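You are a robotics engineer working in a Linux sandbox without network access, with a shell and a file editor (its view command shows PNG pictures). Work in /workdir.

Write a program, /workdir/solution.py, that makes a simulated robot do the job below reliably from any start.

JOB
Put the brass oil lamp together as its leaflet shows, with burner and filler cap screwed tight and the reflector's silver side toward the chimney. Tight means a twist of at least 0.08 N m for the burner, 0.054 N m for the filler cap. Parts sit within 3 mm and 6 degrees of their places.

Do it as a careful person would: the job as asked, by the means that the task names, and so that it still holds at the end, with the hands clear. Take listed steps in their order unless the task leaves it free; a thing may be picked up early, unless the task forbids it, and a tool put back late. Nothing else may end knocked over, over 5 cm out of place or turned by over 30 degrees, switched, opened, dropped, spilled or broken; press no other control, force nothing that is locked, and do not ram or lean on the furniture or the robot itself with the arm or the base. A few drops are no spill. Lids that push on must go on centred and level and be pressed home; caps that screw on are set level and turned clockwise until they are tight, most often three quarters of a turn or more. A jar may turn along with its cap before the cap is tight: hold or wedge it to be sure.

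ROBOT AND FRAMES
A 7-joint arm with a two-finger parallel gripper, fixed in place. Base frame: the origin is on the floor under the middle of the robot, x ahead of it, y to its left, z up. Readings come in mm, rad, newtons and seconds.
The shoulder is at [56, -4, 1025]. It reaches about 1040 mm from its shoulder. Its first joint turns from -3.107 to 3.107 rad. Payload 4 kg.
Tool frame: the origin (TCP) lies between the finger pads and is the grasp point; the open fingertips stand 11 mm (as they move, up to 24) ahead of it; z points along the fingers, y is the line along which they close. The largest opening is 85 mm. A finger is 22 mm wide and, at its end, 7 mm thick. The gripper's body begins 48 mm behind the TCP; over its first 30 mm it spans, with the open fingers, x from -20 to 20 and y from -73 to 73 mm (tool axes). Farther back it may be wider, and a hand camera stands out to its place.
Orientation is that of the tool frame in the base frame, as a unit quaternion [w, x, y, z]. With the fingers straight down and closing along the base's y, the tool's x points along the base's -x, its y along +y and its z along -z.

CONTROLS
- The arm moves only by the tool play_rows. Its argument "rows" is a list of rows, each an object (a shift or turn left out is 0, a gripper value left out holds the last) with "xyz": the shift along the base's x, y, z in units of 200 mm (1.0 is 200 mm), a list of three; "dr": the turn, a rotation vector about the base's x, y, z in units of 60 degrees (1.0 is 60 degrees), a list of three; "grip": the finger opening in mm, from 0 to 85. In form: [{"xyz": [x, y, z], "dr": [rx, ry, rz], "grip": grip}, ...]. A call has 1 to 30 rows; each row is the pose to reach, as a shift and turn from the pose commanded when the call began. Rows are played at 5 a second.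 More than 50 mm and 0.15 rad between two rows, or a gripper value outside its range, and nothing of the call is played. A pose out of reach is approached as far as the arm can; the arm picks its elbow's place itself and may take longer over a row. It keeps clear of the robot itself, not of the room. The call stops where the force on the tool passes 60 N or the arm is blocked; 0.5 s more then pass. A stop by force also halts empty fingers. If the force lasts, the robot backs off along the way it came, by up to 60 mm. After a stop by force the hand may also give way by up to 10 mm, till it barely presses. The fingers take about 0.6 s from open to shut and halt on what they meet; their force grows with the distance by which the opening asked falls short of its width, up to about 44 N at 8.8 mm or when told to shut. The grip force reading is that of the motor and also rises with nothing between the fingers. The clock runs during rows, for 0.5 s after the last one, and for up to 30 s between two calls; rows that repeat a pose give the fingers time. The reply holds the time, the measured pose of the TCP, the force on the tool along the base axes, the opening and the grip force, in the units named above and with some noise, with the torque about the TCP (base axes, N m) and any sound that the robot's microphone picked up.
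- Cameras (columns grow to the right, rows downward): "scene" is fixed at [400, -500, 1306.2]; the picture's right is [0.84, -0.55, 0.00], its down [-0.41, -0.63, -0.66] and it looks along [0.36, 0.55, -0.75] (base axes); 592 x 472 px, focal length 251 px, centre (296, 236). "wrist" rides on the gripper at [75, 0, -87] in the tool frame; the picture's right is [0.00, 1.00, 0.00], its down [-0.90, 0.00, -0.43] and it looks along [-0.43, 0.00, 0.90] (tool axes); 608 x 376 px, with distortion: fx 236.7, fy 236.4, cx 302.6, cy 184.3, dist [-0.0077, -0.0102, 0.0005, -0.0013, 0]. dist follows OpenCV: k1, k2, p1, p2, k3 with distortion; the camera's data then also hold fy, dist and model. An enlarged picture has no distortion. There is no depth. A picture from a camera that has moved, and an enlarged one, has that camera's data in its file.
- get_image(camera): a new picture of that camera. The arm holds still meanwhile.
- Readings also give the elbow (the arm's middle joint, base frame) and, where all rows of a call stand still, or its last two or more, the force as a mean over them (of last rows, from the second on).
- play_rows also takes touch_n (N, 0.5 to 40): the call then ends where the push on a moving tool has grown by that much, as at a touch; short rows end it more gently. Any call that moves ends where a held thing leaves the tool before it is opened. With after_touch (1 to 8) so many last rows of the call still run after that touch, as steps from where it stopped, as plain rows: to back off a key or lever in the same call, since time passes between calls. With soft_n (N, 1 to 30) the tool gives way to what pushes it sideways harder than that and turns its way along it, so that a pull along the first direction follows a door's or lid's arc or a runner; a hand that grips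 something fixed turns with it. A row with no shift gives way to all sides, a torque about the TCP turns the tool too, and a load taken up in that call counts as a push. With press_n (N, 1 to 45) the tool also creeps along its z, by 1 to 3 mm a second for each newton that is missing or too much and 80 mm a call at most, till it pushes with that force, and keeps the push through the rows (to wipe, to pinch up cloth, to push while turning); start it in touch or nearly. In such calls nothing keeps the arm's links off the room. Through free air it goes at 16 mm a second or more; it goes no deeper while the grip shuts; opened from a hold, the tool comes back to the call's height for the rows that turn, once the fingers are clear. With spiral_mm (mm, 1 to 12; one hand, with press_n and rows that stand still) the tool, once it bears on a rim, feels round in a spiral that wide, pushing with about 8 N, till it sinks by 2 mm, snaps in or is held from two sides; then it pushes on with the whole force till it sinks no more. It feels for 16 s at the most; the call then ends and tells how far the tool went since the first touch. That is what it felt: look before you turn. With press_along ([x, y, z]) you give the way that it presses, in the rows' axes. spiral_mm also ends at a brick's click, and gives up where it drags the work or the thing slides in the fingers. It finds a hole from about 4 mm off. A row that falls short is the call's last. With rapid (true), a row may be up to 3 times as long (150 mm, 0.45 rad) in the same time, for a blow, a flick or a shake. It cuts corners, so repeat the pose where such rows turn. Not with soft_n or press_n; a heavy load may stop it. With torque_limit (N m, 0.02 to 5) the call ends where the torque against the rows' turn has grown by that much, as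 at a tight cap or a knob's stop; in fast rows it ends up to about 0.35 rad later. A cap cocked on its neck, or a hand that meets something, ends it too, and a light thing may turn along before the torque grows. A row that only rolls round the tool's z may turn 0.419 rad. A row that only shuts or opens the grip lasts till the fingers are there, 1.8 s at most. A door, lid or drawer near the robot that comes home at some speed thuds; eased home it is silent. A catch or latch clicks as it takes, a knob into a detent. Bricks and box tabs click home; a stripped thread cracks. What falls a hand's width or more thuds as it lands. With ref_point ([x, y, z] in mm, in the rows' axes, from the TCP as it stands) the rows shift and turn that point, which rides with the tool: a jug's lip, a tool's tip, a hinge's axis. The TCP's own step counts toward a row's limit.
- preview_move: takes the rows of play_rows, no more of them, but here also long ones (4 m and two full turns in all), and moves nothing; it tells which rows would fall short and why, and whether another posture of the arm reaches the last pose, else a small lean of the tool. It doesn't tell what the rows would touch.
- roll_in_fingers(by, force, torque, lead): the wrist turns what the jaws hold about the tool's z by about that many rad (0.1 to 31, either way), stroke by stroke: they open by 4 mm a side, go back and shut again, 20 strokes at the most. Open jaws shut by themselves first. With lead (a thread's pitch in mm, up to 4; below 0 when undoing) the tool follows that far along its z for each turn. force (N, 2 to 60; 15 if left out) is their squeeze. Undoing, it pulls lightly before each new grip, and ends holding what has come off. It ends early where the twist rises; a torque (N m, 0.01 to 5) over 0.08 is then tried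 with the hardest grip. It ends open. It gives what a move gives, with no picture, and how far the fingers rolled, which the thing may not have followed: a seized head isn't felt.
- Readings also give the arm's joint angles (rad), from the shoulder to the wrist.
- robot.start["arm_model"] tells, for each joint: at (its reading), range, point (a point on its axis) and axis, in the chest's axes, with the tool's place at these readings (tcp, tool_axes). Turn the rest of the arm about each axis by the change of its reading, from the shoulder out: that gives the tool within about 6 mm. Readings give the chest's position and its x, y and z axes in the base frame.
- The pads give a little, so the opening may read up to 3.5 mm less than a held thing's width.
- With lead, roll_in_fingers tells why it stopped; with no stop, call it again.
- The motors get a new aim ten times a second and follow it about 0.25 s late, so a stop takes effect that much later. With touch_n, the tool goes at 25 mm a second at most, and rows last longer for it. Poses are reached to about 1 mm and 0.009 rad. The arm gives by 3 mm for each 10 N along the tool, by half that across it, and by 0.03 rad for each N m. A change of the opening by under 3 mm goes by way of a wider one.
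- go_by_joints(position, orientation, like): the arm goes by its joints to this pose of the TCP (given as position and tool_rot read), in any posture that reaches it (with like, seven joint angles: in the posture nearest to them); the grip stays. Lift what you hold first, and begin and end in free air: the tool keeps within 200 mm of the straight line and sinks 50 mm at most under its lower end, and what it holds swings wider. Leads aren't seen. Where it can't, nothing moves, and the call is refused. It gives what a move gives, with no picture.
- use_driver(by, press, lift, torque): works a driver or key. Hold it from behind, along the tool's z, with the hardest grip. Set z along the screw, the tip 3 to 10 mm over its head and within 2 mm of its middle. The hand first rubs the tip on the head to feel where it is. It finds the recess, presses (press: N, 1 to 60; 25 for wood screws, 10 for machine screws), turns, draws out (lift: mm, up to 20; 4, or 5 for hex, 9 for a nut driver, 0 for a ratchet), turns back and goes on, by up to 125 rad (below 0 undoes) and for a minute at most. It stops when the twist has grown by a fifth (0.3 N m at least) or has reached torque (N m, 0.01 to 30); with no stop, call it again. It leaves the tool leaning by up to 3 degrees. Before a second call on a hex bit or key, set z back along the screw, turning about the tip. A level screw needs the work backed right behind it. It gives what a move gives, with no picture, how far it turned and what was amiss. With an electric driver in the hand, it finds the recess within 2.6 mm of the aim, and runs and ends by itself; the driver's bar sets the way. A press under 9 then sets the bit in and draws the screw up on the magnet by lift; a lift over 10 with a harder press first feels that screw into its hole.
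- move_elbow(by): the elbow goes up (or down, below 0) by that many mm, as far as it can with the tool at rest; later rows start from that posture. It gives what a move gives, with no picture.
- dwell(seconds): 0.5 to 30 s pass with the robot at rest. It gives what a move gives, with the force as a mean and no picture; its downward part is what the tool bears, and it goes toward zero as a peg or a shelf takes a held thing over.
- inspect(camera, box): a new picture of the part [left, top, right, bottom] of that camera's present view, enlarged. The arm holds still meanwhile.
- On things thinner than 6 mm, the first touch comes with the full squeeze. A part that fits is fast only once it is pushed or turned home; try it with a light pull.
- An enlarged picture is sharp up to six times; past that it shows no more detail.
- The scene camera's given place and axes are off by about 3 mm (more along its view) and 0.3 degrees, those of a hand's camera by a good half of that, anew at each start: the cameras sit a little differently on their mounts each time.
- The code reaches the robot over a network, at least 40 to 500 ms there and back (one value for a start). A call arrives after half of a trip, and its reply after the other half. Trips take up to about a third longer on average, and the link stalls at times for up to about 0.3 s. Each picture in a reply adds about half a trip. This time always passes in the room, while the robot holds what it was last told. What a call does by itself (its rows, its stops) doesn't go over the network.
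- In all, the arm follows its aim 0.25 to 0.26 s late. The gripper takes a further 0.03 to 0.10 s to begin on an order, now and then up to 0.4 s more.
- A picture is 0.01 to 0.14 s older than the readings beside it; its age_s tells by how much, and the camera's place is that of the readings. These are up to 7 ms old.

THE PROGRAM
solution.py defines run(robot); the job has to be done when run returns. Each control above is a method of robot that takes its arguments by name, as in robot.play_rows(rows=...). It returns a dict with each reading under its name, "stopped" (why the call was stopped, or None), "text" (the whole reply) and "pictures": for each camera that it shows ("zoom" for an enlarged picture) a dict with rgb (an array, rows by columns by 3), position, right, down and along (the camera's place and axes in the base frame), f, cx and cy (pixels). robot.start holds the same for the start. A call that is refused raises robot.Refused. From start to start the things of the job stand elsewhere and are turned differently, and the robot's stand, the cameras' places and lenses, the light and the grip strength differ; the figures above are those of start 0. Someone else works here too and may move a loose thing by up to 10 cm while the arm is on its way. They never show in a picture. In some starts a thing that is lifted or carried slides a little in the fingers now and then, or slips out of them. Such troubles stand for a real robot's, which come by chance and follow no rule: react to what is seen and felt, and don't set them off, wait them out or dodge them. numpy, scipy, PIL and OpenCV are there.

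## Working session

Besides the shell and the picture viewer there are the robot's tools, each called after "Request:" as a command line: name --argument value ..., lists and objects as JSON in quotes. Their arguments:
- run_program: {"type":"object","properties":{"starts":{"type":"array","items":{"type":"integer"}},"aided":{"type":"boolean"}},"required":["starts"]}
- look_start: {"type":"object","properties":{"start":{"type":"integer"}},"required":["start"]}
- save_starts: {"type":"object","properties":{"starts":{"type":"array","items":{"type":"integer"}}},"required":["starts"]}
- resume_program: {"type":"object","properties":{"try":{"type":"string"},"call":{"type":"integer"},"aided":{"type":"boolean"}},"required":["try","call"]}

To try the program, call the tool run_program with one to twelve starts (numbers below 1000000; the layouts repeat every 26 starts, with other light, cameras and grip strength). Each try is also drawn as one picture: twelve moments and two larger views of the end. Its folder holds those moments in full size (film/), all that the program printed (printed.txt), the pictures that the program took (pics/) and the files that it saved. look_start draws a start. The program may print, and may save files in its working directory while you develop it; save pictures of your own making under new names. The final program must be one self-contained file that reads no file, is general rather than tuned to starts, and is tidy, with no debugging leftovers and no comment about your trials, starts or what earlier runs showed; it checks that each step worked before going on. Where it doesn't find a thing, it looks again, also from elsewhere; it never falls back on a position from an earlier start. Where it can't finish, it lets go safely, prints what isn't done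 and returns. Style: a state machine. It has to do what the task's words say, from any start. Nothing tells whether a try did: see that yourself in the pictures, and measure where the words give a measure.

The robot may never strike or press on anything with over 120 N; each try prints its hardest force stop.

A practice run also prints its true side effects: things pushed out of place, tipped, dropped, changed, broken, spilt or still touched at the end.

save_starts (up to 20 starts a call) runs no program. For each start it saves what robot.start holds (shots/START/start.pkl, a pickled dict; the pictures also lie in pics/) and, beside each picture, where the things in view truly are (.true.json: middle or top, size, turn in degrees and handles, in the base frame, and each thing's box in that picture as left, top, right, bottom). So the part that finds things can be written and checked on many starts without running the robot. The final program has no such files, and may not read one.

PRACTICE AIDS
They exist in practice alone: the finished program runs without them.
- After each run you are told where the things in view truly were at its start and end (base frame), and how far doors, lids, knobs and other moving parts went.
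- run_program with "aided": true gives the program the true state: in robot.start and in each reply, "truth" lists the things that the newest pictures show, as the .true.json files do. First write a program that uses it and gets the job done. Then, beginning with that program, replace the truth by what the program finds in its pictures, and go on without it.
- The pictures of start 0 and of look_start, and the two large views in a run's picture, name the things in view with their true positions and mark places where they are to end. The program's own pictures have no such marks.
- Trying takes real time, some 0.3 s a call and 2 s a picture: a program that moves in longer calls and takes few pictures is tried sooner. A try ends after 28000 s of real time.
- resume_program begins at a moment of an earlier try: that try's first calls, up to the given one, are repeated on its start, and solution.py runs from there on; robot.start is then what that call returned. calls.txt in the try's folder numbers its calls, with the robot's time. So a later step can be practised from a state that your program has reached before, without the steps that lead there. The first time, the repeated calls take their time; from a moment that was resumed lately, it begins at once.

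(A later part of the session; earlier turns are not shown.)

View /workdir/runs/042_start81/film.png

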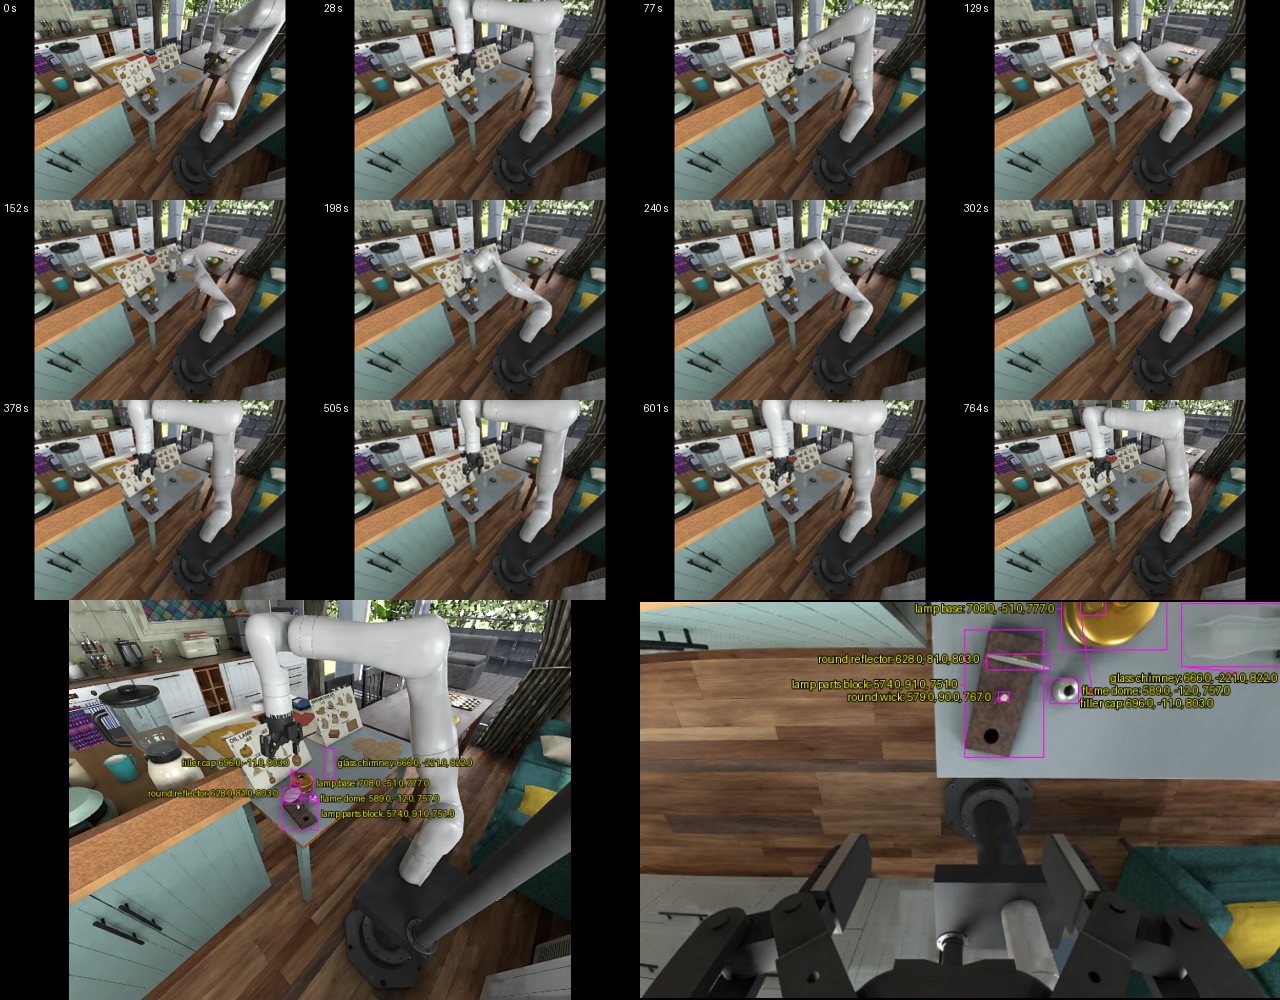

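```bash
cd /workdir && cat src/p1_geom.py src/p2_plan.py src/p3_arm.py
```

```text
"""Assembles the oil lamp: filler cap, burner, wick, flame dome, reflector, chimney.

Lengths are in mm, angles in rad, poses are 4 x 4 matrices in the base frame.
A part's own frame has its origin in the middle of its foot and z along its axis.
"""
import copy
import enum
import itertools
from collections import namedtuple

import cv2
import numpy as np
from scipy import ndimage
from scipy.spatial.transform import Rotation

# ----------------------------------------------------------------------------- geometry

DEG = np.pi / 180
UP = np.array([0.0, 0.0, 1.0])


class Setback(Exception):
    """A step did not go as it should; the state machine decides what follows."""


def rot(x=0.0, y=0.0, z=0.0):
    return Rotation.from_rotvec([x, y, z]).as_matrix()


def turn_of(matrix):
    return Rotation.from_matrix(matrix).as_rotvec()


def pose(place=(0, 0, 0), turn=None):
    out = np.eye(4)
    out[:3, 3] = place
    if turn is not None:
        out[:3, :3] = turn
    return out


def inv(frame):
    return pose(-frame[:3, :3].T @ frame[:3, 3], frame[:3, :3].T)


def apply(frame, points):
    return np.asarray(points, float) @ frame[:3, :3].T + frame[:3, 3]


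def shifted(frame, shift):
    return pose(frame[:3, 3] + shift, frame[:3, :3])


def wrap(angle):
    return (angle + np.pi) % (2 * np.pi) - np.pi


def yaw_of(frame):
    return np.arctan2(-frame[0, 1], frame[1, 1])


def tilt_of(frame):
    return np.arccos(np.clip(frame[2, 2], -1, 1))


def toward(angle):
    return np.array([np.cos(angle), np.sin(angle), 0.0])


def hand_pose(place, heading, lean=0.0):
    """Tool pose with the camera on the side `heading` and the fingers leaning that way."""
    return pose(place, rot(z=heading) @ rot(y=-lean) @ np.diag([1.0, -1.0, -1.0]))


def heading_of(tool):
    return np.arctan2(tool[0, 1], -tool[1, 1])


def lean_of(tool):
    return np.arctan2(tool[:3, 2] @ toward(heading_of(tool)), -tool[2, 2])


def tips_ahead(opening):
    """How far the fingertips stand ahead of the TCP."""
    return float(np.interp(opening, [0, 12, 25, 40, 55, 70, 85], [24.1, 24.3, 23.8, 22.4, 19.9, 16.1, 11]))


# ----------------------------------------------------------------------------- the parts

FILLER = np.array([-40.0, -12.0, 0.0])
SOCKET = np.array([0.0, 47.0, 0.0])
DISC_MIDDLE = np.array([0.0, -4.5, 75.0])

# Where a part's foot is while it stands in the parts block.
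IN_BLOCK = {"burner": (0, -60.3, 13), "wick": (0, 5, 4), "reflector": (0, 60.4, 5)}

# Where each part's foot ends, in the frame of the lamp's base.
SEAT = {
    "cap": FILLER + [0, 0, 55.5],
    "burner": np.array([0.0, 0.0, 57.0]),
    "wick": np.array([0.0, 0.0, 68.0]),
    "dome": np.array([0.0, 0.0, 87.0]),
    "reflector": SOCKET + [0, 0, 57.0],
    "chimney": np.array([0.0, 0.0, 87.0]),
}
ORDER = list(SEAT)
THREADED = ("cap", "burner")
ROUND = ("cap", "burner", "wick", "dome", "chimney")

# How far above its seat a part first meets the lamp, and how far at most when it is home or on its thread.
RIM = {"cap": 10, "burner": 8.5, "wick": 34, "dome": 28, "reflector": 17, "chimney": 34}
HOME = {"cap": 7.0, "burner": 6.5, "wick": 1.6, "dome": 1.6, "reflector": 1.6, "chimney": 1.6}

# A part's width in the fingers, the openings to take it and to let it go, the fingertips' height above its foot.
Grip = namedtuple("Grip", "width wide loose tips")
GRIP = {
    "base": Grip(32.2, 44, 42, 59.5),
    "cap": Grip(24.3, 42, 32, 4),
    "burner": Grip(54, 72, 64, 22),
    "wick": Grip(10.5, 28, 22, 35.5),
    "dome": Grip(36.6, 54, 48, 15.5),
    "reflector": Grip(6, 28, 26, 81),
    "chimney": Grip(36.5, 56, 52, 128),
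}


def grip_point(name, higher=0.0):
    """The point of a part that lies between the fingertips."""
    return np.array([0.0, DISC_MIDDLE[1] * (name == "reflector"), GRIP[name].tips + higher])


def drum(radius, bottom, top, at=(0, 0, 0)):
    return pose(np.add(at, [0, 0, (bottom + top) / 2])), np.array([radius, (top - bottom) / 2])


def brick(width, depth, bottom, top, at=(0, 0, 0)):
    return pose(np.add(at, [0, 0, (bottom + top) / 2])), np.array([width, depth, top - bottom]) / 2


# Solids for keeping clear: a pose and the half sizes of a cylinder (two) or a box (three).
SOLIDS = {
    "base": [drum(60, 0, 50), drum(42, 50, 55), drum(15.7, 50, 66), drum(7.5, 50, 64, FILLER),
             brick(21, 11.4, 50, 74, SOCKET)],
    "cap": [drum(12.4, 0, 15)],
    "burner": [drum(16, 0, 12), drum(20, 12, 24), drum(27, 24, 45)],
    "wick": [drum(5.5, 0, 47)],
    "dome": [drum(18.3, 0, 34)],
    "chimney": [drum(24, 0, 20), drum(29, 20, 70), drum(24, 70, 90), drum(18.3, 90, 165)],
    "reflector": [(pose(DISC_MIDDLE, rot(x=np.pi / 2)), np.array([42.0, 3.0])), brick(16, 3, 0, 75)],
    "block": [brick(80, 180, 0, 22)],
}


# ----------------------------------------------------------------------------- keeping clear

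def skin(frame, half, spacing):
    """Points on the surface of a solid."""
    def span(h):
        return np.linspace(-h, h, int(np.ceil(2 * h / spacing)) + 1)

    if len(half) == 3:
        grid = np.stack(np.meshgrid(*map(span, half)), -1).reshape(-1, 3)
        return apply(frame, grid[(np.abs(grid) > half - 1e-6).any(1)])
    points = []
    for radius in np.arange(half[0], 0, -spacing):
        angles = np.linspace(0, 2 * np.pi, max(6, int(2 * np.pi * radius / spacing)), endpoint=False)
        for z in span(half[1]) if radius == half[0] else (-half[1], half[1]):
            points += [(radius * np.cos(a), radius * np.sin(a), z) for a in angles]
    return apply(frame, points)


def distance_to(frame, half, points):
    """Distance from points to a solid, below zero inside it."""
    local = (points - frame[:3, 3]) @ frame[:3, :3]
    if len(half) == 2:
        local = np.stack([np.hypot(local[..., 0], local[..., 1]), local[..., 2]], -1)
    beyond = np.abs(local) - half
    return np.sqrt((np.maximum(beyond, 0) ** 2).sum(-1)) + np.minimum(beyond.max(-1), 0)


def span_box(x0, x1, y0, y1, z0, z1):
    low, high = np.array([x0, y0, z0], float), np.array([x1, y1, z1], float)
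    return pose((low + high) / 2), np.abs(high - low) / 2


def link_box(start, end, width, thickness):
    """A finger link between two (y, z) points of the tool frame."""
    step = np.subtract(end, start)
    middle = np.add(start, end) / 2
    turn = rot(x=np.arctan2(step[1], step[0]))
    return pose([0, *middle], turn), np.array([width, np.hypot(*step) + thickness, thickness]) / 2


def finger_solids(opening):
    tip, inner = tips_ahead(opening), opening / 2
    knuckle = np.interp(opening, [0, 25, 55, 85], [57, 61, 64, 63]), -np.interp(opening, [0, 25, 55, 85], [63, 69, 78, 87])
    solids = []
    for side in (-1, 1):
        solids += [span_box(-11, 11, side * inner, side * (inner + 7), tip - 38, tip),
                   span_box(-8, 8, side * (inner + 7), side * (inner + 13), tip - 44, tip - 6),
                   link_box((side * (inner + 7), tip - 44), (side * (inner + 26), tip - 51), 30, 13),
                   link_box((side * (inner + 26), tip - 51), (side * knuckle[0], knuckle[1]), 28, 13),
                   link_box((side * (inner + 7), tip - 44), (side * 13, -78), 39, 13)]
    return solids


HAND_BODY = [span_box(-16, 16, -26, 26, -66, -48), span_box(-16, 16, -42, 42, -103, -66),
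             drum(38, -150, -103), drum(47, -260, -150), span_box(-56, -33, -15, 15, -121, -82),
             span_box(60, 96, -15, 15, -118, -82), span_box(35, 70, -6, 6, -128, -104),
             span_box(35, 80, -48, 48, -172, -134)]
BODY_POINTS = np.vstack([skin(*solid, 16) for solid in HAND_BODY])
PART_POINTS = {name: np.vstack([skin(*solid, 10) for solid in solids]) for name, solids in SOLIDS.items()}


def hand_points(*openings):
    return np.vstack([BODY_POINTS] + [skin(*solid, 12) for gap in openings for solid in finger_solids(gap)])


class Reach:
    """What the arm can reach with its elbow up."""

    def __init__(self, start):
        model = start["arm_model"]
        joints = np.array(model["point"]) + start["chest position"]
        self.shoulder = np.array([*joints[0, :2], joints[1, 2]])
        self.upper = np.linalg.norm(joints[3] - joints[1])
        self.fore = np.linalg.norm(joints[5] - joints[3])
        self.hand = np.linalg.norm(np.add(model["tcp"], start["chest position"]) - joints[5])

    def bearing(self, place):
        return np.arctan2(place[1] - self.shoulder[1], place[0] - self.shoulder[0])

    def joints(self, tool):
        wrist = tool[:3, 3] - self.hand * tool[:3, 2] - self.shoulder
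        cosine = (wrist @ wrist - self.upper ** 2 - self.fore ** 2) / (2 * self.upper * self.fore)
        elbow = np.arccos(np.clip(cosine, -1, 1))
        swing = np.arctan2(wrist[1], wrist[0])
        lift = (np.arctan2(np.hypot(*wrist[:2]), wrist[2])
                - np.arctan2(self.fore * np.sin(elbow), self.upper + self.fore * np.cos(elbow)))
        rest = (rot(z=swing) @ rot(y=lift + elbow)).T @ tool[:3, :3] @ np.diag([-1.0, -1.0, 1.0])
        return np.array([swing, lift, 0.0, elbow, -np.arctan2(rest[1, 2], rest[0, 2]),
                         np.arccos(np.clip(rest[2, 2], -1, 1)), -np.arctan2(rest[2, 1], -rest[2, 0])])

    def allows(self, tool, spare=0.0):
        q = self.joints(tool)
        return (q[1] > 0.1 + spare / 2 and 0.3 + spare < q[3] < 2.4 and abs(q[4]) < 2.0
                and 0.15 < q[5] < 1.95 - spare / 2 and abs(q[6]) < 2.85)


class World:
    """The table and the things on it, as last seen."""

    def __init__(self):
        self.table = 740.0
        self.map = None
        self.poses = {}
        self.on_lamp = {}

    def put(self, name, frame):
        self.poses[name] = frame
        if name == "base":
            self.poses.update({part: frame @ own for part, own in self.on_lamp.items()})

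    def seat(self, name):
        return self.poses["base"] @ pose(SEAT[name])

    def lamp(self):
        return ("base", *self.on_lamp)

    def solids(self, without=()):
        return [(frame @ own, half) for name, frame in self.poses.items()
                if name not in without for own, half in SOLIDS[name]]

    def clearance(self, tools, points, without=(), table=False, clutter=False):
        """Least distance from points that ride with the tool to anything else, 60 at most."""
        least, solids = 60.0, self.solids(without)
        for tool in tools:
            cloud = apply(tool, points)
            low, high = cloud.min(0), cloud.max(0)
            if table:
                least = min(least, low[2] - self.table)
            if clutter and self.map:
                least = min(least, self.map.distance(cloud - self.table * UP))
            for frame, half in solids:
                centre, size = frame[:3, 3], np.linalg.norm(half)
                if np.linalg.norm(np.clip(centre, low, high) - centre) < size + least:
                    least = min(least, distance_to(frame, half, cloud).min())
            if least < -5:
                break
        return least


# ----------------------------------------------------------------------------- the arm

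CAMERA_IN_TOOL = np.array([75.0, 0.0, -87.0])


class Arm:
    """Moves the tool and keeps the newest readings."""

    def __init__(self, robot, world):
        self.robot, self.world = robot, world
        self.reach = Reach(robot.start)
        self.opening = 85.0
        self.held = None
        self.in_hand = None
        self.note(robot.start)

    def note(self, reply):
        self.reply = reply
        w, x, y, z = reply["tool_rot"]
        self.tool = pose(reply["position"], Rotation.from_quat([x, y, z, w]).as_matrix())
        self.gap = reply["finger_gap"]
        if self.held:
            self.world.put(self.held, self.tool @ self.in_hand)
        return reply

    @property
    def place(self):
        return self.tool[:3, 3].copy()

    @property
    def roll(self):
        return self.coordinates(self.tool, near=self.reply["joint angles"][6])[3]

    def play(self, steps, **options):
        """Plays (shift, turn) steps; returns why the call was stopped, if it was."""
        rows = [{"xyz": (np.asarray(shift) / 200).tolist(), "dr": (np.asarray(turn) / (60 * DEG)).tolist(),
                 "grip": float(self.opening)} for shift, turn in steps]
        reply = self.note(self.robot.play_rows(rows=rows, **options))
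        if self.held and (self.gap < GRIP[self.held].width - 4.5 or "left the" in (reply["stopped"] or "")):
            name, self.held = self.held, None
            raise Setback(f"the {name} slipped out of the fingers")
        if "out of reach" in reply["text"]:
            return "out of reach"
        return reply["stopped"]

    def shift(self, shift, turn=(0, 0, 0), step=25.0, turn_step=0.1, rest=1, **options):
        """A straight move from the commanded pose."""
        shift, turn = np.array(shift, float), np.array(turn, float)
        count = int(max(1, np.ceil(np.linalg.norm(shift) / step), np.ceil(np.linalg.norm(turn) / turn_step)))
        for first in range(0, count, 28):
            rows = min(28, count - first)
            steps = [(shift * k / count, turn * k / count) for k in range(1, rows + 1)]
            stop = self.play(steps + steps[-1:] * (rest if first + rows == count else 0), **options)
            if stop:
                return stop
        return None

    def follow(self, tools):
        """Passes through closely spaced poses in free air."""
        for first in range(0, len(tools), 22):
            steps = [(tool[:3, 3] - self.place, turn_of(tool[:3, :3] @ self.tool[:3, :3].T))
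                     for tool in tools[first:first + 22]]
            stop = self.play(steps + steps[-1:])
            if stop:
                raise Setback(f"the way was not free ({stop[:60]})")

    def go_straight(self, goal, **options):
        return self.shift(goal[:3, 3] - self.place, turn_of(goal[:3, :3] @ self.tool[:3, :3].T), **options)

    def feel_to(self, goal):
        """A slow straight move that must not touch anything."""
        stop = self.go_straight(goal, step=4, touch_n=5)
        if stop:
            raise Setback(f"the way was not free ({stop[:60]})")

    def settle(self, goal, point=(0, 0, 0), within=0.45, tries=5):
        """Corrects small errors until a point of the tool is level with where the goal has it."""
        for _ in range(tries):
            error = apply(goal, point) - apply(self.tool, point)
            turn = turn_of(goal[:3, :3] @ self.tool[:3, :3].T)
            if np.hypot(*error[:2]) < within and abs(error[2]) < 1.2 and np.linalg.norm(turn) < 0.012:
                return
            if np.linalg.norm(self.reply["contact_force"]) > 8:
                raise Setback("the hand bears on something")
            self.shift(error - np.cross(turn, self.tool[:3, :3] @ point), turn)

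    def unwind(self, goal):
        """Goes by the joints to a pose high over the table, ending with the elbow up."""
        x, y, z, w = Rotation.from_matrix(goal[:3, :3]).as_quat()
        self.note(self.robot.go_by_joints(position=goal[:3, 3].tolist(), orientation=[w, x, y, z],
                                          like=self.reach.joints(goal).tolist()))

    def load(self):
        """The weight that the tool bears, in N."""
        return -self.note(self.robot.dwell(seconds=1.5))["mean force"][2]

    def set_opening(self, opening):
        self.opening = opening
        self.play([((0, 0, 0), (0, 0, 0))] * 2)

    def grasp(self, name):
        self.set_opening(0.0)
        if abs(self.gap - GRIP[name].width) > 4:
            raise Setback(f"the fingers shut to {self.gap:.0f} mm on the {name}")

    def let_go(self, opening):
        self.held = None
        self.set_opening(max(opening, self.gap + 6) if self.opening == 0 else opening)

    # Free moves are straight in place, lean and roll, the heading counted from the arm's bearing.

    def coordinates(self, tool, near=0.0):
        roll = heading_of(tool) - self.reach.bearing(tool[:3, 3])
        return np.array([*tool[:3, 3], near + wrap(roll - near), lean_of(tool)])

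    def tool_at(self, coordinates):
        return hand_pose(coordinates[:3], coordinates[3] + self.reach.bearing(coordinates), coordinates[4])

    def leg(self, start, end, step=30.0, eased=True):
        change = end - start
        count = int(np.ceil(max(np.linalg.norm(change[:3]) / step,
                                (abs(change[3]) + abs(change[4]) + np.linalg.norm(change[:2]) / 500) / 0.13, 1)))
        marks = np.arange(1, count + 1, dtype=float)
        if eased and count > 1:
            marks = np.r_[0.25, np.linspace(0.8, count - 0.8, count), count - 0.25, count]
        return [self.tool_at(start + change * mark / count) for mark in marks]

    def points(self):
        cloud = hand_points(self.gap if self.held else self.opening)
        return np.vstack([cloud, apply(self.in_hand, PART_POINTS[self.held])]) if self.held else cloud

    def reachable(self, coordinates):
        """The same pose, moved toward or away from the shoulder as far as is needed to reach it."""
        for pull in sorted(range(-190, 200, 10), key=abs):
            other = coordinates - np.r_[pull * toward(self.reach.bearing(coordinates)), 0, 0]
            if self.reach.allows(self.tool_at(other), 0.03 if pull else 0):
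                return other
        return coordinates

    def within_reach(self, tool):
        return self.tool_at(self.reachable(self.coordinates(tool)))

    def routes(self, start, end, lowest):
        """Ways that rise, cross and sink, the low and short ones first; then the same with the hand upright on top."""
        across = np.cross(UP, end[:3] - start[:3])
        across = np.r_[across / max(np.linalg.norm(across), 1e-6), 0, 0]
        options = itertools.product((0, 15, 35, 60, 90, 125, 165, 210, 260), (0, -60, 60, -120, 120))
        for leaning, (rise, aside) in itertools.product((1, 0), sorted(options, key=lambda option: option[0] + 0.4 * abs(option[1]))):
            height = max(min(start[2], self.world.table + 260), end[2], lowest) + rise
            first, last = (np.r_[c[:2], height, c[3], leaning * c[4]] for c in (start, end))
            vias = [first, (first + last) / 2 + aside * across, last] if aside else [first, last]
            yield [start] + [self.reachable(via) for via in vias] + [end]

    def detours(self, start, end, lowest):
        """Ways through two scattered poses, for where no plain route is free."""
        chance = np.random.default_rng(0)
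        for spread in np.linspace(0.2, 1.3, 300):
            height = max(end[2], lowest) + spread * chance.uniform(0, 220)
            vias = [np.r_[c[:2], height, c[3:]] + spread * chance.integers(2) * chance.normal(0, [60, 60, 30, 0.4, 0.2])
                    for c in (start, end)]
            yield [start] + [self.reachable(via) for via in vias] + [end]

    def travel(self, goal, margin=22.0):
        """Goes to a pose round or over the things on the table; an empty hand passes over them all."""
        start, end = self.coordinates(self.tool, near=self.roll), self.coordinates(goal)
        far = np.linalg.norm((end - start)[:2]) > 70
        lowest = self.world.table + 215 if far and not self.held else 0
        cloud, without = self.points(), (self.held,)

        def room(tools):
            return self.world.clearance(tools, cloud, without, table=True, clutter=True)

        at_start, at_end = room([self.tool]), room([goal])
        for wanted, ways in itertools.product((margin, margin / 3), (self.routes, self.detours)):
            for route in ways(start, end, lowest):
                needs = [min(wanted, at_start - 1.5)] + [wanted] * (len(route) - 3) + [min(wanted, at_end - 1.5)]
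                legs = [(a, b, need) for a, b, need in zip(route, route[1:], needs) if np.abs(b - a) @ [1, 1, 1, 99, 99] > 1]
                if all(self.reach.allows(tool, -0.1) or abs(a[3]) > 2.6 for a, b, _ in legs for tool in self.leg(a, b, 40, False)) and all(
                        room(self.leg(a, b, 14, False)) >= need for a, b, need in legs[::-1]):
                    for a, b, _ in legs:
                        self.follow(self.leg(a, b, 24 if self.held else 36))
                    return
        raise Setback("there is no clear way")
```

```bash
cd /workdir && cat src/p8_job.py
```

```text
# ----------------------------------------------------------------------------- the job

State = enum.Enum("State", "SURVEY GAUGE NEXT DRAW_IN LOCATE PICK CARRY INSERT SCREW REGRIP "
                           "RELEASE VERIFY PUT_BACK RECOVER FINISH DONE")

STEPS_PER_PART = 60
MOST_SURVEYS = 7
MOST_STROKES = 7
NEARLY_HOME = 3.5  # a loose part that stops this near its seat may be let go
WELL_IN = 9.0  # and on a second try one this near, since the lamp guides it
BLOCK_LOAD = 1.6  # N; a part that weighs more has the parts block hanging on it
FULL_RUN = 9.0  # rad; a thread that has turned this far has run down
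TIGHT = 0.2  # N m, well above what either thread asks for


class Job:
    """The state machine. Each state is a method that returns the next state."""

    def __init__(self, robot):
        self.robot = robot
        self.world = World()
        self.arm = Arm(robot, self.world)
        self.eyes = Eyes(robot, self.arm, self.world)
        self.plan = Planner(self.arm, self.world)
        self.gauged = False
        self.overview = []
        self.begin(ORDER[0])

    def begin(self, part):
        self.part, self.steps, self.surveys = part, 0, 0
        self.grasp = self.spin = self.origin = self.taken = self.trouble = None
        self.misses = self.doubts = self.strokes = self.turned = 0
        self.tight = False

    def run(self, state=State.SURVEY):
        while state is not State.DONE:
            self.steps += 1
            if self.steps > STEPS_PER_PART:
                state = State.FINISH
            try:
                state = getattr(self, state.name.lower())()
            except (Setback, self.robot.Refused) as trouble:
                self.trouble = str(trouble)
                state = State.RECOVER

    # Finding things

    def survey(self):
        """Looks over the whole table, from a little elsewhere each time."""
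        if self.surveys == MOST_SURVEYS:
            return State.FINISH
        aside = 45 * toward(2.1 * self.surveys) * bool(self.surveys)
        self.surveys += 1
        lanes = [-350, -180, -10, 160][::1 if self.arm.place[1] < -95 else -1]
        views = []
        for x, y, lean in [(650, y, 15 * DEG) for y in lanes] + [(560, y, 0.0) for y in lanes[::-1]]:
            tool = hand_pose((0, 0, 0), 0.0, lean)
            eye = np.array([x, y, self.world.table + 480]) + aside
            views.append((self.arm.within_reach(shifted(tool, eye - apply(tool, CAMERA_IN_TOOL))), eye + [360 * lean - 70, 0, 0]))
        self.arm.set_opening(85.0)
        if self.world.poses:
            self.arm.travel(views[0][0])
        self.arm.unwind(views[0][0])
        self.overview = []
        for tool, middle in views:
            self.arm.travel(tool)
            self.overview.append(self.eyes.snap_around(middle, 200, 290))
        self.eyes.take_stock(self.overview, fallen=self.part if self.gauged else None)
        for name in ("base", self.part)[:1 + self.gauged]:
            if name not in self.world.poses:
                raise Setback(f"the {name} was not found")
        return State.NEXT if self.gauged else State.GAUGE

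    def gauge(self):
        """Looks at the base from several sides, to measure it, the camera and the table."""
        pictures, places = [], []
        for roll, lean, height in ((0, 25, 160), (90, 10, 110), (0, 10, 60), (-90, 10, 110)):
            self.arm.travel(self.plan.vantage("base", roll * DEG, lean * DEG, height))
            pictures.append(self.eyes.snap_at("base"))
            if not self.eyes.check("base", pictures[-1:], reach=12.0):
                raise Setback("the base is not where it was")
            places.append(self.world.poses["base"][:3, 3])
        self.world.put("base", pose(np.mean(places, 0), self.world.poses["base"][:3, :3]))
        base = self.eyes.calibrate(pictures + self.overview)
        if min(self.eyes.rate("base", base, [picture]) for picture in pictures) < LIKELY["base"]:
            raise Setback("the views of the base don't agree")
        self.eyes.take_stock(self.overview)
        self.world.put("base", base)
        self.gauged = True
        return State.NEXT

    def search_for(self, name):
        """The next state when a thing is not where it was."""
        self.trouble = f"the {name} is not where it was"
        if not self.arm.held:
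            return State.SURVEY
        place = self.world.poses[name][:3, 3]
        found = self.eyes.find(name, [self.eyes.snap_around(place, 190, 190)], around=place)
        return State.CARRY if found else State.PUT_BACK

    def next(self):
        missing = [part for part in ORDER if part not in self.world.on_lamp]
        if not missing:
            return State.FINISH
        if missing[0] != self.part:
            self.begin(missing[0])
        if self.part not in self.world.poses:
            return State.SURVEY
        return State.LOCATE if self.plan.can_fit(self.part, self.world.poses["base"]) else State.DRAW_IN

    # Taking hold

    def tool_for(self, name):
        return grasp_pose(name, self.world.poses[name], self.grasp, self.world.table)

    def hover_over(self, name):
        self.grasp = self.plan.grasp(name) or self.plan.grasp(name, for_good=False)
        if self.grasp is None:
            raise Setback(f"there is no way to grasp the {name}")
        self.arm.set_opening(GRIP[name].wide)
        above = backed_off(self.tool_for(name), name, self.world.poses[name])
        self.arm.travel(self.arm.within_reach(shifted(above, 40 * UP)))

    def straddle(self, name):
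        """Lowers the open fingers round a part."""
        tool = self.tool_for(name)
        above = backed_off(tool, name, self.world.poses[name])
        if np.linalg.norm((above - self.arm.tool)[:3, 3]) > 2:
            self.arm.feel_to(above)
        self.arm.feel_to(tool)
        self.arm.settle(tool, within=0.6)

    def withdraw(self, name):
        """Takes the load off the fingers, opens them and draws them clear of a part."""
        if self.arm.reply["contact_force"][2] > 3:
            self.arm.shift(0.4 * self.arm.reply["contact_force"][2] * UP)
        self.arm.let_go(GRIP[name].loose)
        self.arm.go_straight(backed_off(self.arm.tool, name, self.world.poses[name]), step=10)

    def draw_in(self):
        """Slides the lamp nearer, by its burner or else its neck."""
        handle = "burner" if "burner" in self.world.on_lamp else "base"
        self.hover_over(handle)
        if not self.eyes.check("base", [self.eyes.snap_at("base")]):
            return self.search_for("base")
        pull = self.plan.pull(ORDER[ORDER.index(self.part):])
        if pull is None:
            raise Setback("the lamp is out of reach and can't be drawn nearer")
        self.straddle(handle)
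        self.arm.grasp(handle)
        before = self.arm.place
        self.arm.shift(pull, step=3, touch_n=20)
        self.world.put("base", shifted(self.world.poses["base"], (self.arm.place - before) * [1, 1, 0]))
        self.withdraw(handle)
        self.arm.travel(self.plan.vantage("base", 0.0, 10 * DEG, 110))
        return State.NEXT if self.eyes.find("base", [self.eyes.snap_at("base", pad=1.5)], self.arm.place) else State.SURVEY

    def locate(self):
        name, before = self.part, self.world.poses[self.part]
        self.hover_over(name)
        if not self.eyes.study(name, [self.eyes.snap_at(name, pad=1.6)]):
            return self.search_for(name)
        return State.PICK if np.linalg.norm((self.world.poses[name] - before)[:3, 3]) < 6 else State.LOCATE

    def pick(self):
        name, before = self.part, self.world.poses[self.part]
        self.straddle(name)
        there = self.eyes.check(name, [self.eyes.snap_at(name, pad=1.4)], reach=4.0)
        shift = np.linalg.norm(apply(self.world.poses[name], grip_point(name)) - apply(before, grip_point(name)))
        self.doubts = 0 if there and shift < (5 if self.doubts else 3) else self.doubts + 1
        if self.doubts % 3:
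            self.arm.go_straight(backed_off(self.arm.tool, name, before), step=10)
            self.trouble = f"the {name} moved as the hand came down"
            return State.SURVEY if self.doubts % 3 == 2 else State.LOCATE
        self.origin, self.misses, empty = self.world.poses[name], 0, self.arm.load()
        self.arm.grasp(name)
        self.taken = clamped(name, inv(self.arm.tool) @ self.origin)
        self.arm.held, self.arm.in_hand = name, self.taken
        self.arm.shift(28 * UP, step=7)
        if name in IN_BLOCK and self.arm.load() - empty > BLOCK_LOAD:
            self.trouble = f"the {name} sticks in the parts block"
            self.set_down()
            return State.LOCATE
        return State.CARRY

    # Fitting

    def carry(self):
        """Brings the part over its seat and measures both it and the lamp from there."""
        name = self.part
        self.spin = self.plan.best_spin(name, self.arm.in_hand)
        if self.spin is None:
            self.trouble = f"the seat of the {name} can't be reached"
            return State.PUT_BACK
        self.arm.travel(self.plan.lookout(name, self.plan.seated(name, self.arm.in_hand, self.spin)), margin=30.0)
        before = {thing: self.world.poses[thing][:3, 3] for thing in ("base", name)}
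        if not self.eyes.check("base", [self.eyes.snap_at("base")]):
            return self.search_for("base")
        shift = self.world.poses["base"][:3, 3] - before["base"]
        if np.linalg.norm(shift) < 2:
            self.world.put("base", shifted(self.world.poses["base"], -shift / 2))
        if self.eyes.sight_held(self.eyes.snap_held(), self.taken) < 0.2:
            raise Setback(f"the {name} can't be made out in the fingers")
        slid = self.world.poses[name][:3, 3] - before[name]
        return State.INSERT if max(np.linalg.norm(slid), np.linalg.norm(shift)) < 6 else State.CARRY

    def insert(self):
        """Lowers the part until it touches; where it sits on a rim, circles it lightly until it drops in."""
        name, arm = self.part, self.arm
        goal = self.plan.seated(name, arm.in_hand, self.spin)
        arm.feel_to(above_rim(goal, name))
        arm.settle(above_rim(goal, name), arm.in_hand[:3, 3], within=0.4, tries=6)
        if not arm.shift((goal[2, 3] - 5 - arm.place[2]) * UP, step=2.0, rest=2, touch_n=3):
            raise Setback(f"the {name} did not meet its seat")
        for radius in np.array([0.7, 1.2, 1.8]) * (1 + GRIP[name].tips / 100):
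            if HOME[name] < arm.place[2] - goal[2, 3] < RIM[name] + 3:
                circle = [radius * toward(angle) for angle in np.arange(0, 540, 36) * DEG]
                arm.play([(shift, (0, 0, 0)) for shift in circle + [(0, 0, 0)] * 2], press_n=3, press_along=[0, 0, -1])
        self.strokes, self.turned, self.tight = 0, 0.0, False
        if arm.place[2] - goal[2, 3] > (HOME[name] if name in THREADED else WELL_IN if self.misses else NEARLY_HOME):
            if not arm.shift(8 * UP, step=1.0, touch_n=3) or name not in THREADED:
                raise Setback(f"the {name} did not go in")
            arm.shift((0, 0, 0), rest=4, press_n=3, press_along=[0, 0, -1])
        if name not in THREADED:
            return State.RELEASE
        off_axis = np.hypot(*apply(arm.in_hand, grip_point(name))[:2])
        return State.SCREW if abs(lean_of(goal)) < 2 * DEG and off_axis < 1.5 else State.REGRIP

    def screw(self):
        """One clockwise stroke; where the twist rises, small steps until it reads as tight."""
        arm, start = self.arm, self.arm.roll
        arm.held = None
        stop = arm.shift((0, 0, 0), -(start + STROKE_END) * UP, turn_step=0.08, rest=0, press_n=8, torque_limit=TIGHT)
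        self.strokes += 1
        self.turned += start - arm.roll
        if stop and self.turned < 3 and self.strokes < 3:
            self.trouble = f"the {self.part} binds at the start of its thread"
            self.turned = 0.0
            arm.shift((0, 0, 0), (min(start + 0.3, STROKE_END + 0.3) - arm.roll) * UP, turn_step=0.14, press_n=3)
            return State.SCREW
        for _ in range(12 if stop else 0):
            arm.shift((0, 0, 0), -0.02 * UP, press_n=8)
            if arm.reply["ft_torque"][2] > TIGHT:
                self.tight = True
                return State.RELEASE
        return State.REGRIP if self.strokes < MOST_STROKES else State.RELEASE

    def regrip(self):
        name = self.part
        self.withdraw(name)
        self.world.put(name, shifted(self.world.seat(name), 2 * UP))
        self.grasp = self.plan.stroke_grasp(name)
        self.arm.travel(backed_off(self.tool_for(name), name, self.world.poses[name]), margin=4.0)
        if not self.eyes.check("base", [self.eyes.snap_at("base")]):
            raise Setback("the lamp is not where it was")
        self.world.put(name, shifted(self.world.seat(name), 2 * UP))
        self.straddle(name)
        self.arm.grasp(name)
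        return State.SCREW

    def release(self):
        self.withdraw(self.part)
        return State.VERIFY

    def verify(self):
        """Looks from two sides whether the part sits in its place."""
        name, pictures = self.part, []
        self.world.put(name, self.world.seat(name))
        self.arm.set_opening(85.0)
        for roll in np.array([-65, 65]) * DEG * np.copysign(1, -self.arm.roll):
            self.arm.travel(self.plan.vantage(name, roll, 0.0, 50))
            pictures.append(self.eyes.snap_at("base", name))
        error = self.eyes.off_seat(name, pictures)
        if error is None:
            self.trouble = f"the {name} can't be seen on the lamp"
            return State.SURVEY
        self.world.put(name, self.world.seat(name) @ error)
        centred, height = np.hypot(*error[:2, 3]) < 3 and tilt_of(error) < 5.5 * DEG, error[2, 3]
        if name in THREADED:
            home = self.tight and height < (4.0 if self.turned > FULL_RUN else 1.8)
        else:
            home = height < 2.0
        if centred and home:
            self.world.on_lamp[name] = pose(SEAT[name]) @ (np.eye(4) if name in THREADED else error)
            return State.NEXT
        self.trouble = f"the {name} does not sit right"
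        if self.tight:
            return State.FINISH
        on_thread = name in THREADED and centred and height < HOME[name] - 1
        return State.REGRIP if on_thread and self.strokes < MOST_STROKES else State.LOCATE

    # When something went wrong

    def set_down(self):
        self.arm.shift(-(self.world.poses[self.part][2, 3] - self.world.table + 30) * UP, step=3, touch_n=3)
        self.withdraw(self.part)

    def put_back(self):
        above = shifted(self.plan.set_down_pose(self.part, self.arm.in_hand, self.origin), 26 * UP)
        self.arm.travel(self.arm.within_reach(shifted(above, 35 * UP)), margin=30.0)
        if not self.arm.go_straight(above, step=3, touch_n=3):
            self.arm.settle(above, self.arm.in_hand[:3, 3])
        self.set_down()
        return State.SURVEY

    def recover(self):
        """Gets the hand clear, then tries again with the part in hand or looks where it is."""
        name, arm = self.part, self.arm
        self.misses += 1
        if not arm.held:
            arm.let_go(max(GRIP[name].loose, arm.opening))
        arm.go_straight(arm.within_reach(shifted(arm.tool, 25 * UP)), step=8)
        if arm.held:
            return State.CARRY if self.misses < 5 else State.PUT_BACK
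        known = {"base", name} <= set(self.world.poses)
        if known and np.hypot(*(self.world.poses[name] - self.world.seat(name))[:2, 3]) < 30:
            return State.VERIFY
        return State.SURVEY

    def finish(self):
        """Lets go of anything still held, lifts the hand clear and reports."""
        try:
            if self.arm.held:
                self.set_down()
            self.arm.let_go(max(self.arm.opening, self.arm.gap + 8) if self.arm.gap < 75 else 85.0)
            self.arm.travel(self.arm.within_reach(pose([*self.arm.place[:2], self.world.table + 360], self.arm.tool[:3, :3])))
        except (Setback, self.robot.Refused) as trouble:
            print(f"The hand could not be lifted clear: {trouble}.")
        missing = [part for part in ORDER if part not in self.world.on_lamp]
        print(f"Not done: {', '.join(missing)} ({self.trouble})." if missing else "The lamp is assembled.")
        return State.DONE


def run(robot):
    Job(robot).run()
```

```bash
cd /workdir && cat src/p4_sight.py
```

```text
# ----------------------------------------------------------------------------- shapes as a camera sees them

def unit(vectors):
    return vectors / np.maximum(np.linalg.norm(vectors, axis=-1, keepdims=True), 1e-9)


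def marks(length, spacing):
    """Evenly spread fractions of a line."""
    count = max(1, int(round(length / spacing)))
    return (np.arange(count) + 0.5) / count


class Lathe:
    """A turned shape: its outer (radius, height) from the foot up, and the circles that show as rims.

    Those at its foot count only for an eye that looks into it.
    """

    def __init__(self, profile, rims=(), frame=np.eye(4)):
        self.profile, self.rims, self.frame = np.array(profile, float), list(rims), frame

    def edges(self, eye, spacing):
        """Points on the rims and on the outline seen from `eye`, with the edge's direction there."""
        steps = np.diff(np.vstack([[0, self.profile[0, 1]], self.profile, [0, self.profile[-1, 1]]]), axis=0)
        facing = unit(np.c_[steps[:, 1], -steps[:, 0]])
        away, bearing = np.hypot(*eye[:2]), np.arctan2(eye[1], eye[0])
        points, tangents = [], []
        corners = [tuple(corner) for corner in self.profile]
        rims = [(radius, z) for radius, z in self.rims if z or eye[2] < -0.4 * away]
        for k, (radius, z) in enumerate(corners + [rim for rim in rims if rim not in corners]):
            angles = 2 * np.pi * marks(2 * np.pi * radius, spacing)
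            angles = angles[np.abs(np.sin(angles - bearing)) * away < 0.93 * np.hypot(away, eye[2] - z)]
            if (radius, z) not in rims:
                below, above = facing[k:k + 2] @ [away * np.cos(angles - bearing) - radius, 0 * angles + eye[2] - z]
                angles = angles[below * above < 0]
            points.append(np.c_[radius * np.cos(angles), radius * np.sin(angles), 0 * angles + z])
            tangents.append(np.c_[-np.sin(angles), np.cos(angles), 0 * angles])
        for (radius, z), step, (outward, upward) in zip(self.profile, steps[1:-1], facing[1:-1]):
            cosine = (radius * outward - upward * (eye[2] - z)) / max(outward * away, 1e-9)
            for angle in bearing + np.arccos(cosine) * np.array([-1, 1]) if abs(cosine) < 1 else ():
                line = step[0] * toward(angle) + step[1] * UP
                along = marks(np.linalg.norm(np.cross(line, unit(eye - z * UP))), spacing)[:, None]
                points.append(radius * toward(angle) + z * UP + along * line)
                tangents.append(line + 0 * along)
        return np.vstack(points), np.vstack(tangents)

    def contains(self, points):
        radius = np.interp(points[..., 2], self.profile[:, 1], self.profile[:, 0], left=0, right=0)
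        return (np.hypot(points[..., 0], points[..., 1]) < radius - 0.3) & (points[..., 2] < self.profile[-1, 1] - 0.2)


class Slab:
    """A box, or with no height a rectangle drawn on a face."""

    def __init__(self, frame, half):
        self.frame, self.half = frame, half

    def edges(self, eye, spacing):
        points, tangents = [], []
        for axis in np.flatnonzero(self.half):
            line = np.eye(3)[axis]
            along = (2 * marks(2 * self.half[axis], spacing)[:, None] - 1) * (self.half[axis] - 0.4)
            for signs in {tuple(np.insert(pair, axis, 0) * (self.half > 0)) for pair in itertools.product((-1, 1), (-1, 1))}:
                if not self.half[2] or (signs * eye > self.half).any():
                    points.append(signs * self.half + along * line)
                    tangents.append(line + 0 * along)
        return np.vstack(points), np.vstack(tangents)

    def contains(self, points):
        return (np.abs(points) < self.half - 0.3).all(-1)


def ring(radius, height, at=(0, 0, 0)):
    return Lathe([(radius, height)], [(radius, height)], pose(at))


SHAPES = {
    "base": [Lathe([(57, 0), (57, 5.4), (51.6, 11), (59.7, 17.3), (59.7, 44.1), (59.15, 46), (54, 50), (45, 53.5),
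                    (30, 56), (16.1, 57.5), (16.1, 65.5)], [(12.25, 65.5)]),
             ring(6.1, 64.4, FILLER), Slab(*brick(21.4, 11.8, 54, 74, SOCKET)), Slab(*brick(13.2, 3.8, 74, 74, SOCKET))],
    "cap": [Lathe([(12.25, 0), (12.25, 12.4), (10.9, 15.1)], [(10.9, 15.1), (12.25, 0), (8.1, 0)])],
    "burner": [Lathe([(12, 0), (12, 9), (16, 9.01), (16, 12), (20, 17), (20, 22), (27, 26.7), (27, 44)],
                     [(27, 44), (25.5, 44), (9.05, 45), (6.85, 45), (12, 0)])],
    "wick": [Lathe([(4.6, 0), (5.55, 1), (5.55, 30.2), (5.3, 30.21), (5.3, 46), (4.5, 47.1)], [(5.4, 30.2), (4.5, 47.1)])],
    "dome": [Lathe([(18.55, 0), (18.55, 21.1), (16.95, 27), (13.25, 32), (9.4, 34)],
                   [(7.75, 33.3)] * 2 + [(18.55, 0), (16.3, 0)])],  # its hole is its only bold edge, and counts twice
    "chimney": [Lathe([(22.7, 0), (22.7, 16), (26.4, 28), (28.2, 40), (28, 52), (25.3, 66), (21.8, 82), (18.9, 98),
                       (18.15, 125), (17.95, 165.4)], [(16.4, 165.4), (22.7, 0)])],
    "reflector": [Lathe([(6, 1.4), (20, 2.4), (32, 4.8), (42, 6.6), (42, 7.75)], [(42, 6.6), (42, 7.75)],
                        pose([0, 0, 75.4], rot(x=np.pi / 2))),
                  Slab(*brick(16.7, 2.65, 17, 76.3)), Slab(*brick(12, 2.65, 0, 17))],
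    "block": [Slab(*brick(80, 180, 0, 22))],
}


def shapes_at(name, frame):
    shapes = [copy.copy(shape) for shape in SHAPES[name]]
    for shape in shapes:
        shape.frame = frame @ shape.frame
    return shapes


def outline(shapes, frame, eye, spacing):
    """The visible edge points of a thing, each with the direction across both the edge and the line of sight."""
    points, tangents = [], []
    for shape in shapes:
        own = frame @ shape.frame
        found, along = shape.edges(apply(inv(own), eye), spacing)
        points.append(apply(own, found))
        tangents.append(along @ own[:3, :3].T)
    points, tangents = np.vstack(points), np.vstack(tangents)
    sight = unit(eye - points)
    rays = points[:, None] + sight[:, None] * np.geomspace(1, 120, 40)[:, None]
    hidden = np.any([shape.contains(apply(inv(frame @ shape.frame), rays)).any(1) for shape in shapes], 0)
    return points[~hidden], unit(np.cross(tangents, sight))[~hidden]


def screened(points, eye, solids):
    """Which points lie behind one of the solids."""
    hidden, sight = np.zeros(len(points), bool), unit(eye - points)
    for frame, half in solids:
        size = np.linalg.norm(half)
        nearest = ((frame[:3, 3] - points) * sight).sum(1)
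        near = np.flatnonzero(~hidden & (np.linalg.norm(points + nearest[:, None] * sight - frame[:3, 3], axis=1) < size))
        if len(near):
            lengths = np.maximum(nearest[near, None] + np.linspace(-size, size, 30), 2)
            hidden[near] = (distance_to(frame, half, points[near, None] + lengths[..., None] * sight[near, None]) < 0).any(1)
    return hidden


# ----------------------------------------------------------------------------- pictures

# The contrast under which an edge counts for little. The dome mirrors the table, and soft shadows round it mislead.
FAINT_EDGE, FAINT_ON_DOME = 0.008, 0.06


class Picture:
    """An undistorted picture, with the solids that were in the way."""

    def __init__(self, data, tool, mount, screens=()):
        self.tool, self.mount, self.screens, self.faint = tool, mount, list(screens), FAINT_EDGE
        self.f, self.centre = float(data["f"]), np.array([data["cx"], data["cy"]], float)
        raw = np.asarray(data["rgb"], np.float32)
        self.size = np.array(raw.shape[1::-1])
        self.rgb, self.tone = (cv2.GaussianBlur(layers, (0, 0), 0.8) for layers in (raw, np.log(raw + 20)))
        self.fields = {}

    @property
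    def camera(self):
        return self.tool @ self.mount

    @property
    def eye(self):
        return self.camera[:3, 3]

    def past(self, solids, faint=FAINT_EDGE):
        """The same picture, with more solids in the way."""
        other = copy.copy(self)
        other.screens, other.faint = self.screens + list(solids), faint
        return other

    def project(self, points):
        """Pixels (whole numbers at their middles) and depths."""
        local = apply(inv(self.camera), points)
        depth = np.maximum(local[..., 2], 1e-3)
        return self.f * local[..., :2] / depth[..., None] + self.centre - 0.5, depth

    def shows(self, pixels, border=2):
        return ((pixels > border) & (pixels < self.size - 1 - border)).all(-1)

    def colours(self, points):
        pixels, _ = self.project(points)
        seen = self.shows(pixels)
        columns, rows = np.round(pixels[seen]).astype(int).T
        return self.rgb[rows, columns], seen

    def edges_of(self, shapes, frame, spacing):
        points, normals = outline(shapes, frame, self.eye, spacing)
        free = ~screened(points, self.eye, self.screens)
        return points[free], normals[free]

    def field(self, blur):
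        """Edge directions as doubled angles: length 1 on a clean edge, near 0 on grain or plain ground."""
        octave = int(np.clip(np.round(2 * np.log2(blur)), 0, 8))
        if (octave, self.faint) not in self.fields:
            blur = 2 ** (octave / 2)
            tone = cv2.GaussianBlur(self.tone, (0, 0), 0.6 * blur)
            slope = (cv2.Sobel(tone, -1, 1, 0) + 1j * cv2.Sobel(tone, -1, 0, 1)) * blur / 8
            doubled = (slope ** 2).sum(-1) / ((np.abs(slope) ** 2).sum(-1) + self.faint ** 2)
            self.fields[octave, self.faint] = doubled.astype(np.complex64)
        return self.fields[octave, self.faint]

    def edge_offsets(self, pixels, across, reach):
        """Distance in pixels to the best edge across each point, and that edge's strength."""
        steps = np.arange(-np.ceil(reach) - 1, np.ceil(reach) + 1.1, 0.5)
        along = across[:, ::-1] * [1, -1]
        strip = 0
        for aside in (-2, 0, 2):
            grid = ((pixels + aside * along)[:, None] + steps[:, None] * across[:, None]).astype(np.float32)
            strip = strip + cv2.remap(self.tone, grid[..., 0], grid[..., 1], cv2.INTER_CUBIC, borderMode=cv2.BORDER_REPLICATE) / 3
        slope, steps = np.linalg.norm(strip[:, 2:] - strip[:, :-2], axis=-1), steps[1:-1]
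        before, middle, after = slope[:, :-2], slope[:, 1:-1], slope[:, 2:]
        merit = np.where((middle >= before) & (middle > after), middle, 0) * np.exp(-(steps[1:-1] / reach) ** 2)
        best = np.arange(len(pixels)), merit.argmax(1)
        bend = np.minimum(before[best] - 2 * middle[best] + after[best], -1e-9)
        offsets = steps[1:-1][best[1]] + np.clip(0.25 * (before[best] - after[best]) / bend, -0.5, 0.5)
        return offsets, np.where(merit[best] > 0, middle[best], 0)


def agreement(shapes, frame, shifts, pictures, tolerance, spacing):
    """How well the pictures show a thing's edges (0 to 1) at each shift of its pose."""
    total, count, most = np.zeros(len(shifts)), np.zeros(len(shifts)), 1
    for picture in pictures:
        middle, depth = picture.project(frame[:3, 3])
        if not picture.shows(middle, -picture.f * (np.abs(shifts).max() + 90) / depth) or depth < 30:
            continue
        points, normals = picture.edges_of(shapes, frame, spacing)
        turn = picture.camera[:3, :3].astype(np.float32)
        local, moves = (points - picture.eye).astype(np.float32) @ turn, shifts.astype(np.float32) @ turn
        scale = picture.f / np.maximum(local[:, 2] + moves[:, 2:], 1)
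        columns, rows = ((local[:, k] + moves[:, k:k + 1]) * scale + np.float32(picture.centre[k]) for k in (0, 1))
        seen = (columns > 2) & (columns < picture.size[0] - 2) & (rows > 2) & (rows < picture.size[1] - 2)
        index = np.where(seen, rows.astype(np.int32) * picture.size[0] + columns.astype(np.int32), 0)
        across = normals @ turn
        wanted = np.exp(-2j * np.arctan2(across[:, 1], across[:, 0])).astype(np.complex64)
        total += ((picture.field(tolerance * picture.f / depth).take(index) * seen) @ wanted).real
        count += seen.sum(1)
        most = max(most, len(points))
    return total / (np.maximum(count, 0.7 * most) + 0.15 * most)


def residuals(shapes, frame, picture, reach, spacing):
    """Edge points with their normals, pixels per mm, offsets (pixels) and weights."""
    points, normals = picture.edges_of(shapes, frame, spacing)
    pixels, depth = picture.project(points)
    seen = picture.shows(pixels, 4)
    if seen.sum() < 5:
        return None
    points, normals, pixels, depth = points[seen], normals[seen], pixels[seen], depth[seen]
    across = (normals @ picture.camera[:3, :3])[:, :2]
    gain = picture.f / depth / np.linalg.norm(across, axis=1)
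    window = max(2.0, reach * np.median(gain))
    offsets, strength = picture.edge_offsets(pixels, unit(across), window)
    weights = strength ** 2 / (strength ** 2 + (2 * picture.faint) ** 2) / (1 + (offsets / (0.3 * window)) ** 2) ** 2
    return points, normals, gain, offsets, weights


def turned(frame, turn, about=(0, 0, 0)):
    """A pose turned by a rotation vector about one of its own points."""
    pivot = apply(frame, about)
    return pose(pivot, rot(*turn)) @ shifted(frame, -pivot)


def moved(frame, twist, axes=np.eye(3), about=(0, 0, 0)):
    """A pose after a small shift and turn, both given in `axes`."""
    return shifted(turned(frame, axes @ twist[3:], about), axes @ twist[:3])


def fit(shapes, frame, pictures, slack, axes=np.eye(3), spacing=1.5, reach=2.5, about=(0, 0, 0), mount_slack=(0,) * 6):
    """Draws a pose onto the edges in the pictures, as far as the slack of each shift and turn allows.

    With some mount_slack, the place of the camera on its mount is corrected along with it.
    """
    slack, gone = np.r_[slack, mount_slack], np.zeros(12)
    for window in reach * np.array([1, 1, 0.7, 0.5, 0.35, 0.25, 0.25]):
        matrix, vector = np.eye(12), -gone
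        for picture in pictures:
            found = residuals(shapes, frame, picture, window, spacing)
            if found:
                points, normals, gain, offsets, weights = found
                turn = picture.camera[:3, :3]
                rows = np.c_[normals @ axes, np.cross(points - apply(frame, about), normals) @ axes,
                             -normals @ turn, -np.cross(points - picture.eye, normals) @ turn] * gain[:, None] * slack
                matrix += rows.T @ (rows * weights[:, None])
                vector += rows.T @ (weights * offsets)
        step = np.linalg.solve(matrix, vector)
        gone += step
        frame = moved(frame, (step * slack)[:6], axes, about)
        if any(mount_slack):
            pictures[0].mount[:] = pictures[0].mount @ moved(np.eye(4), (step * slack)[6:])
    return frame
```

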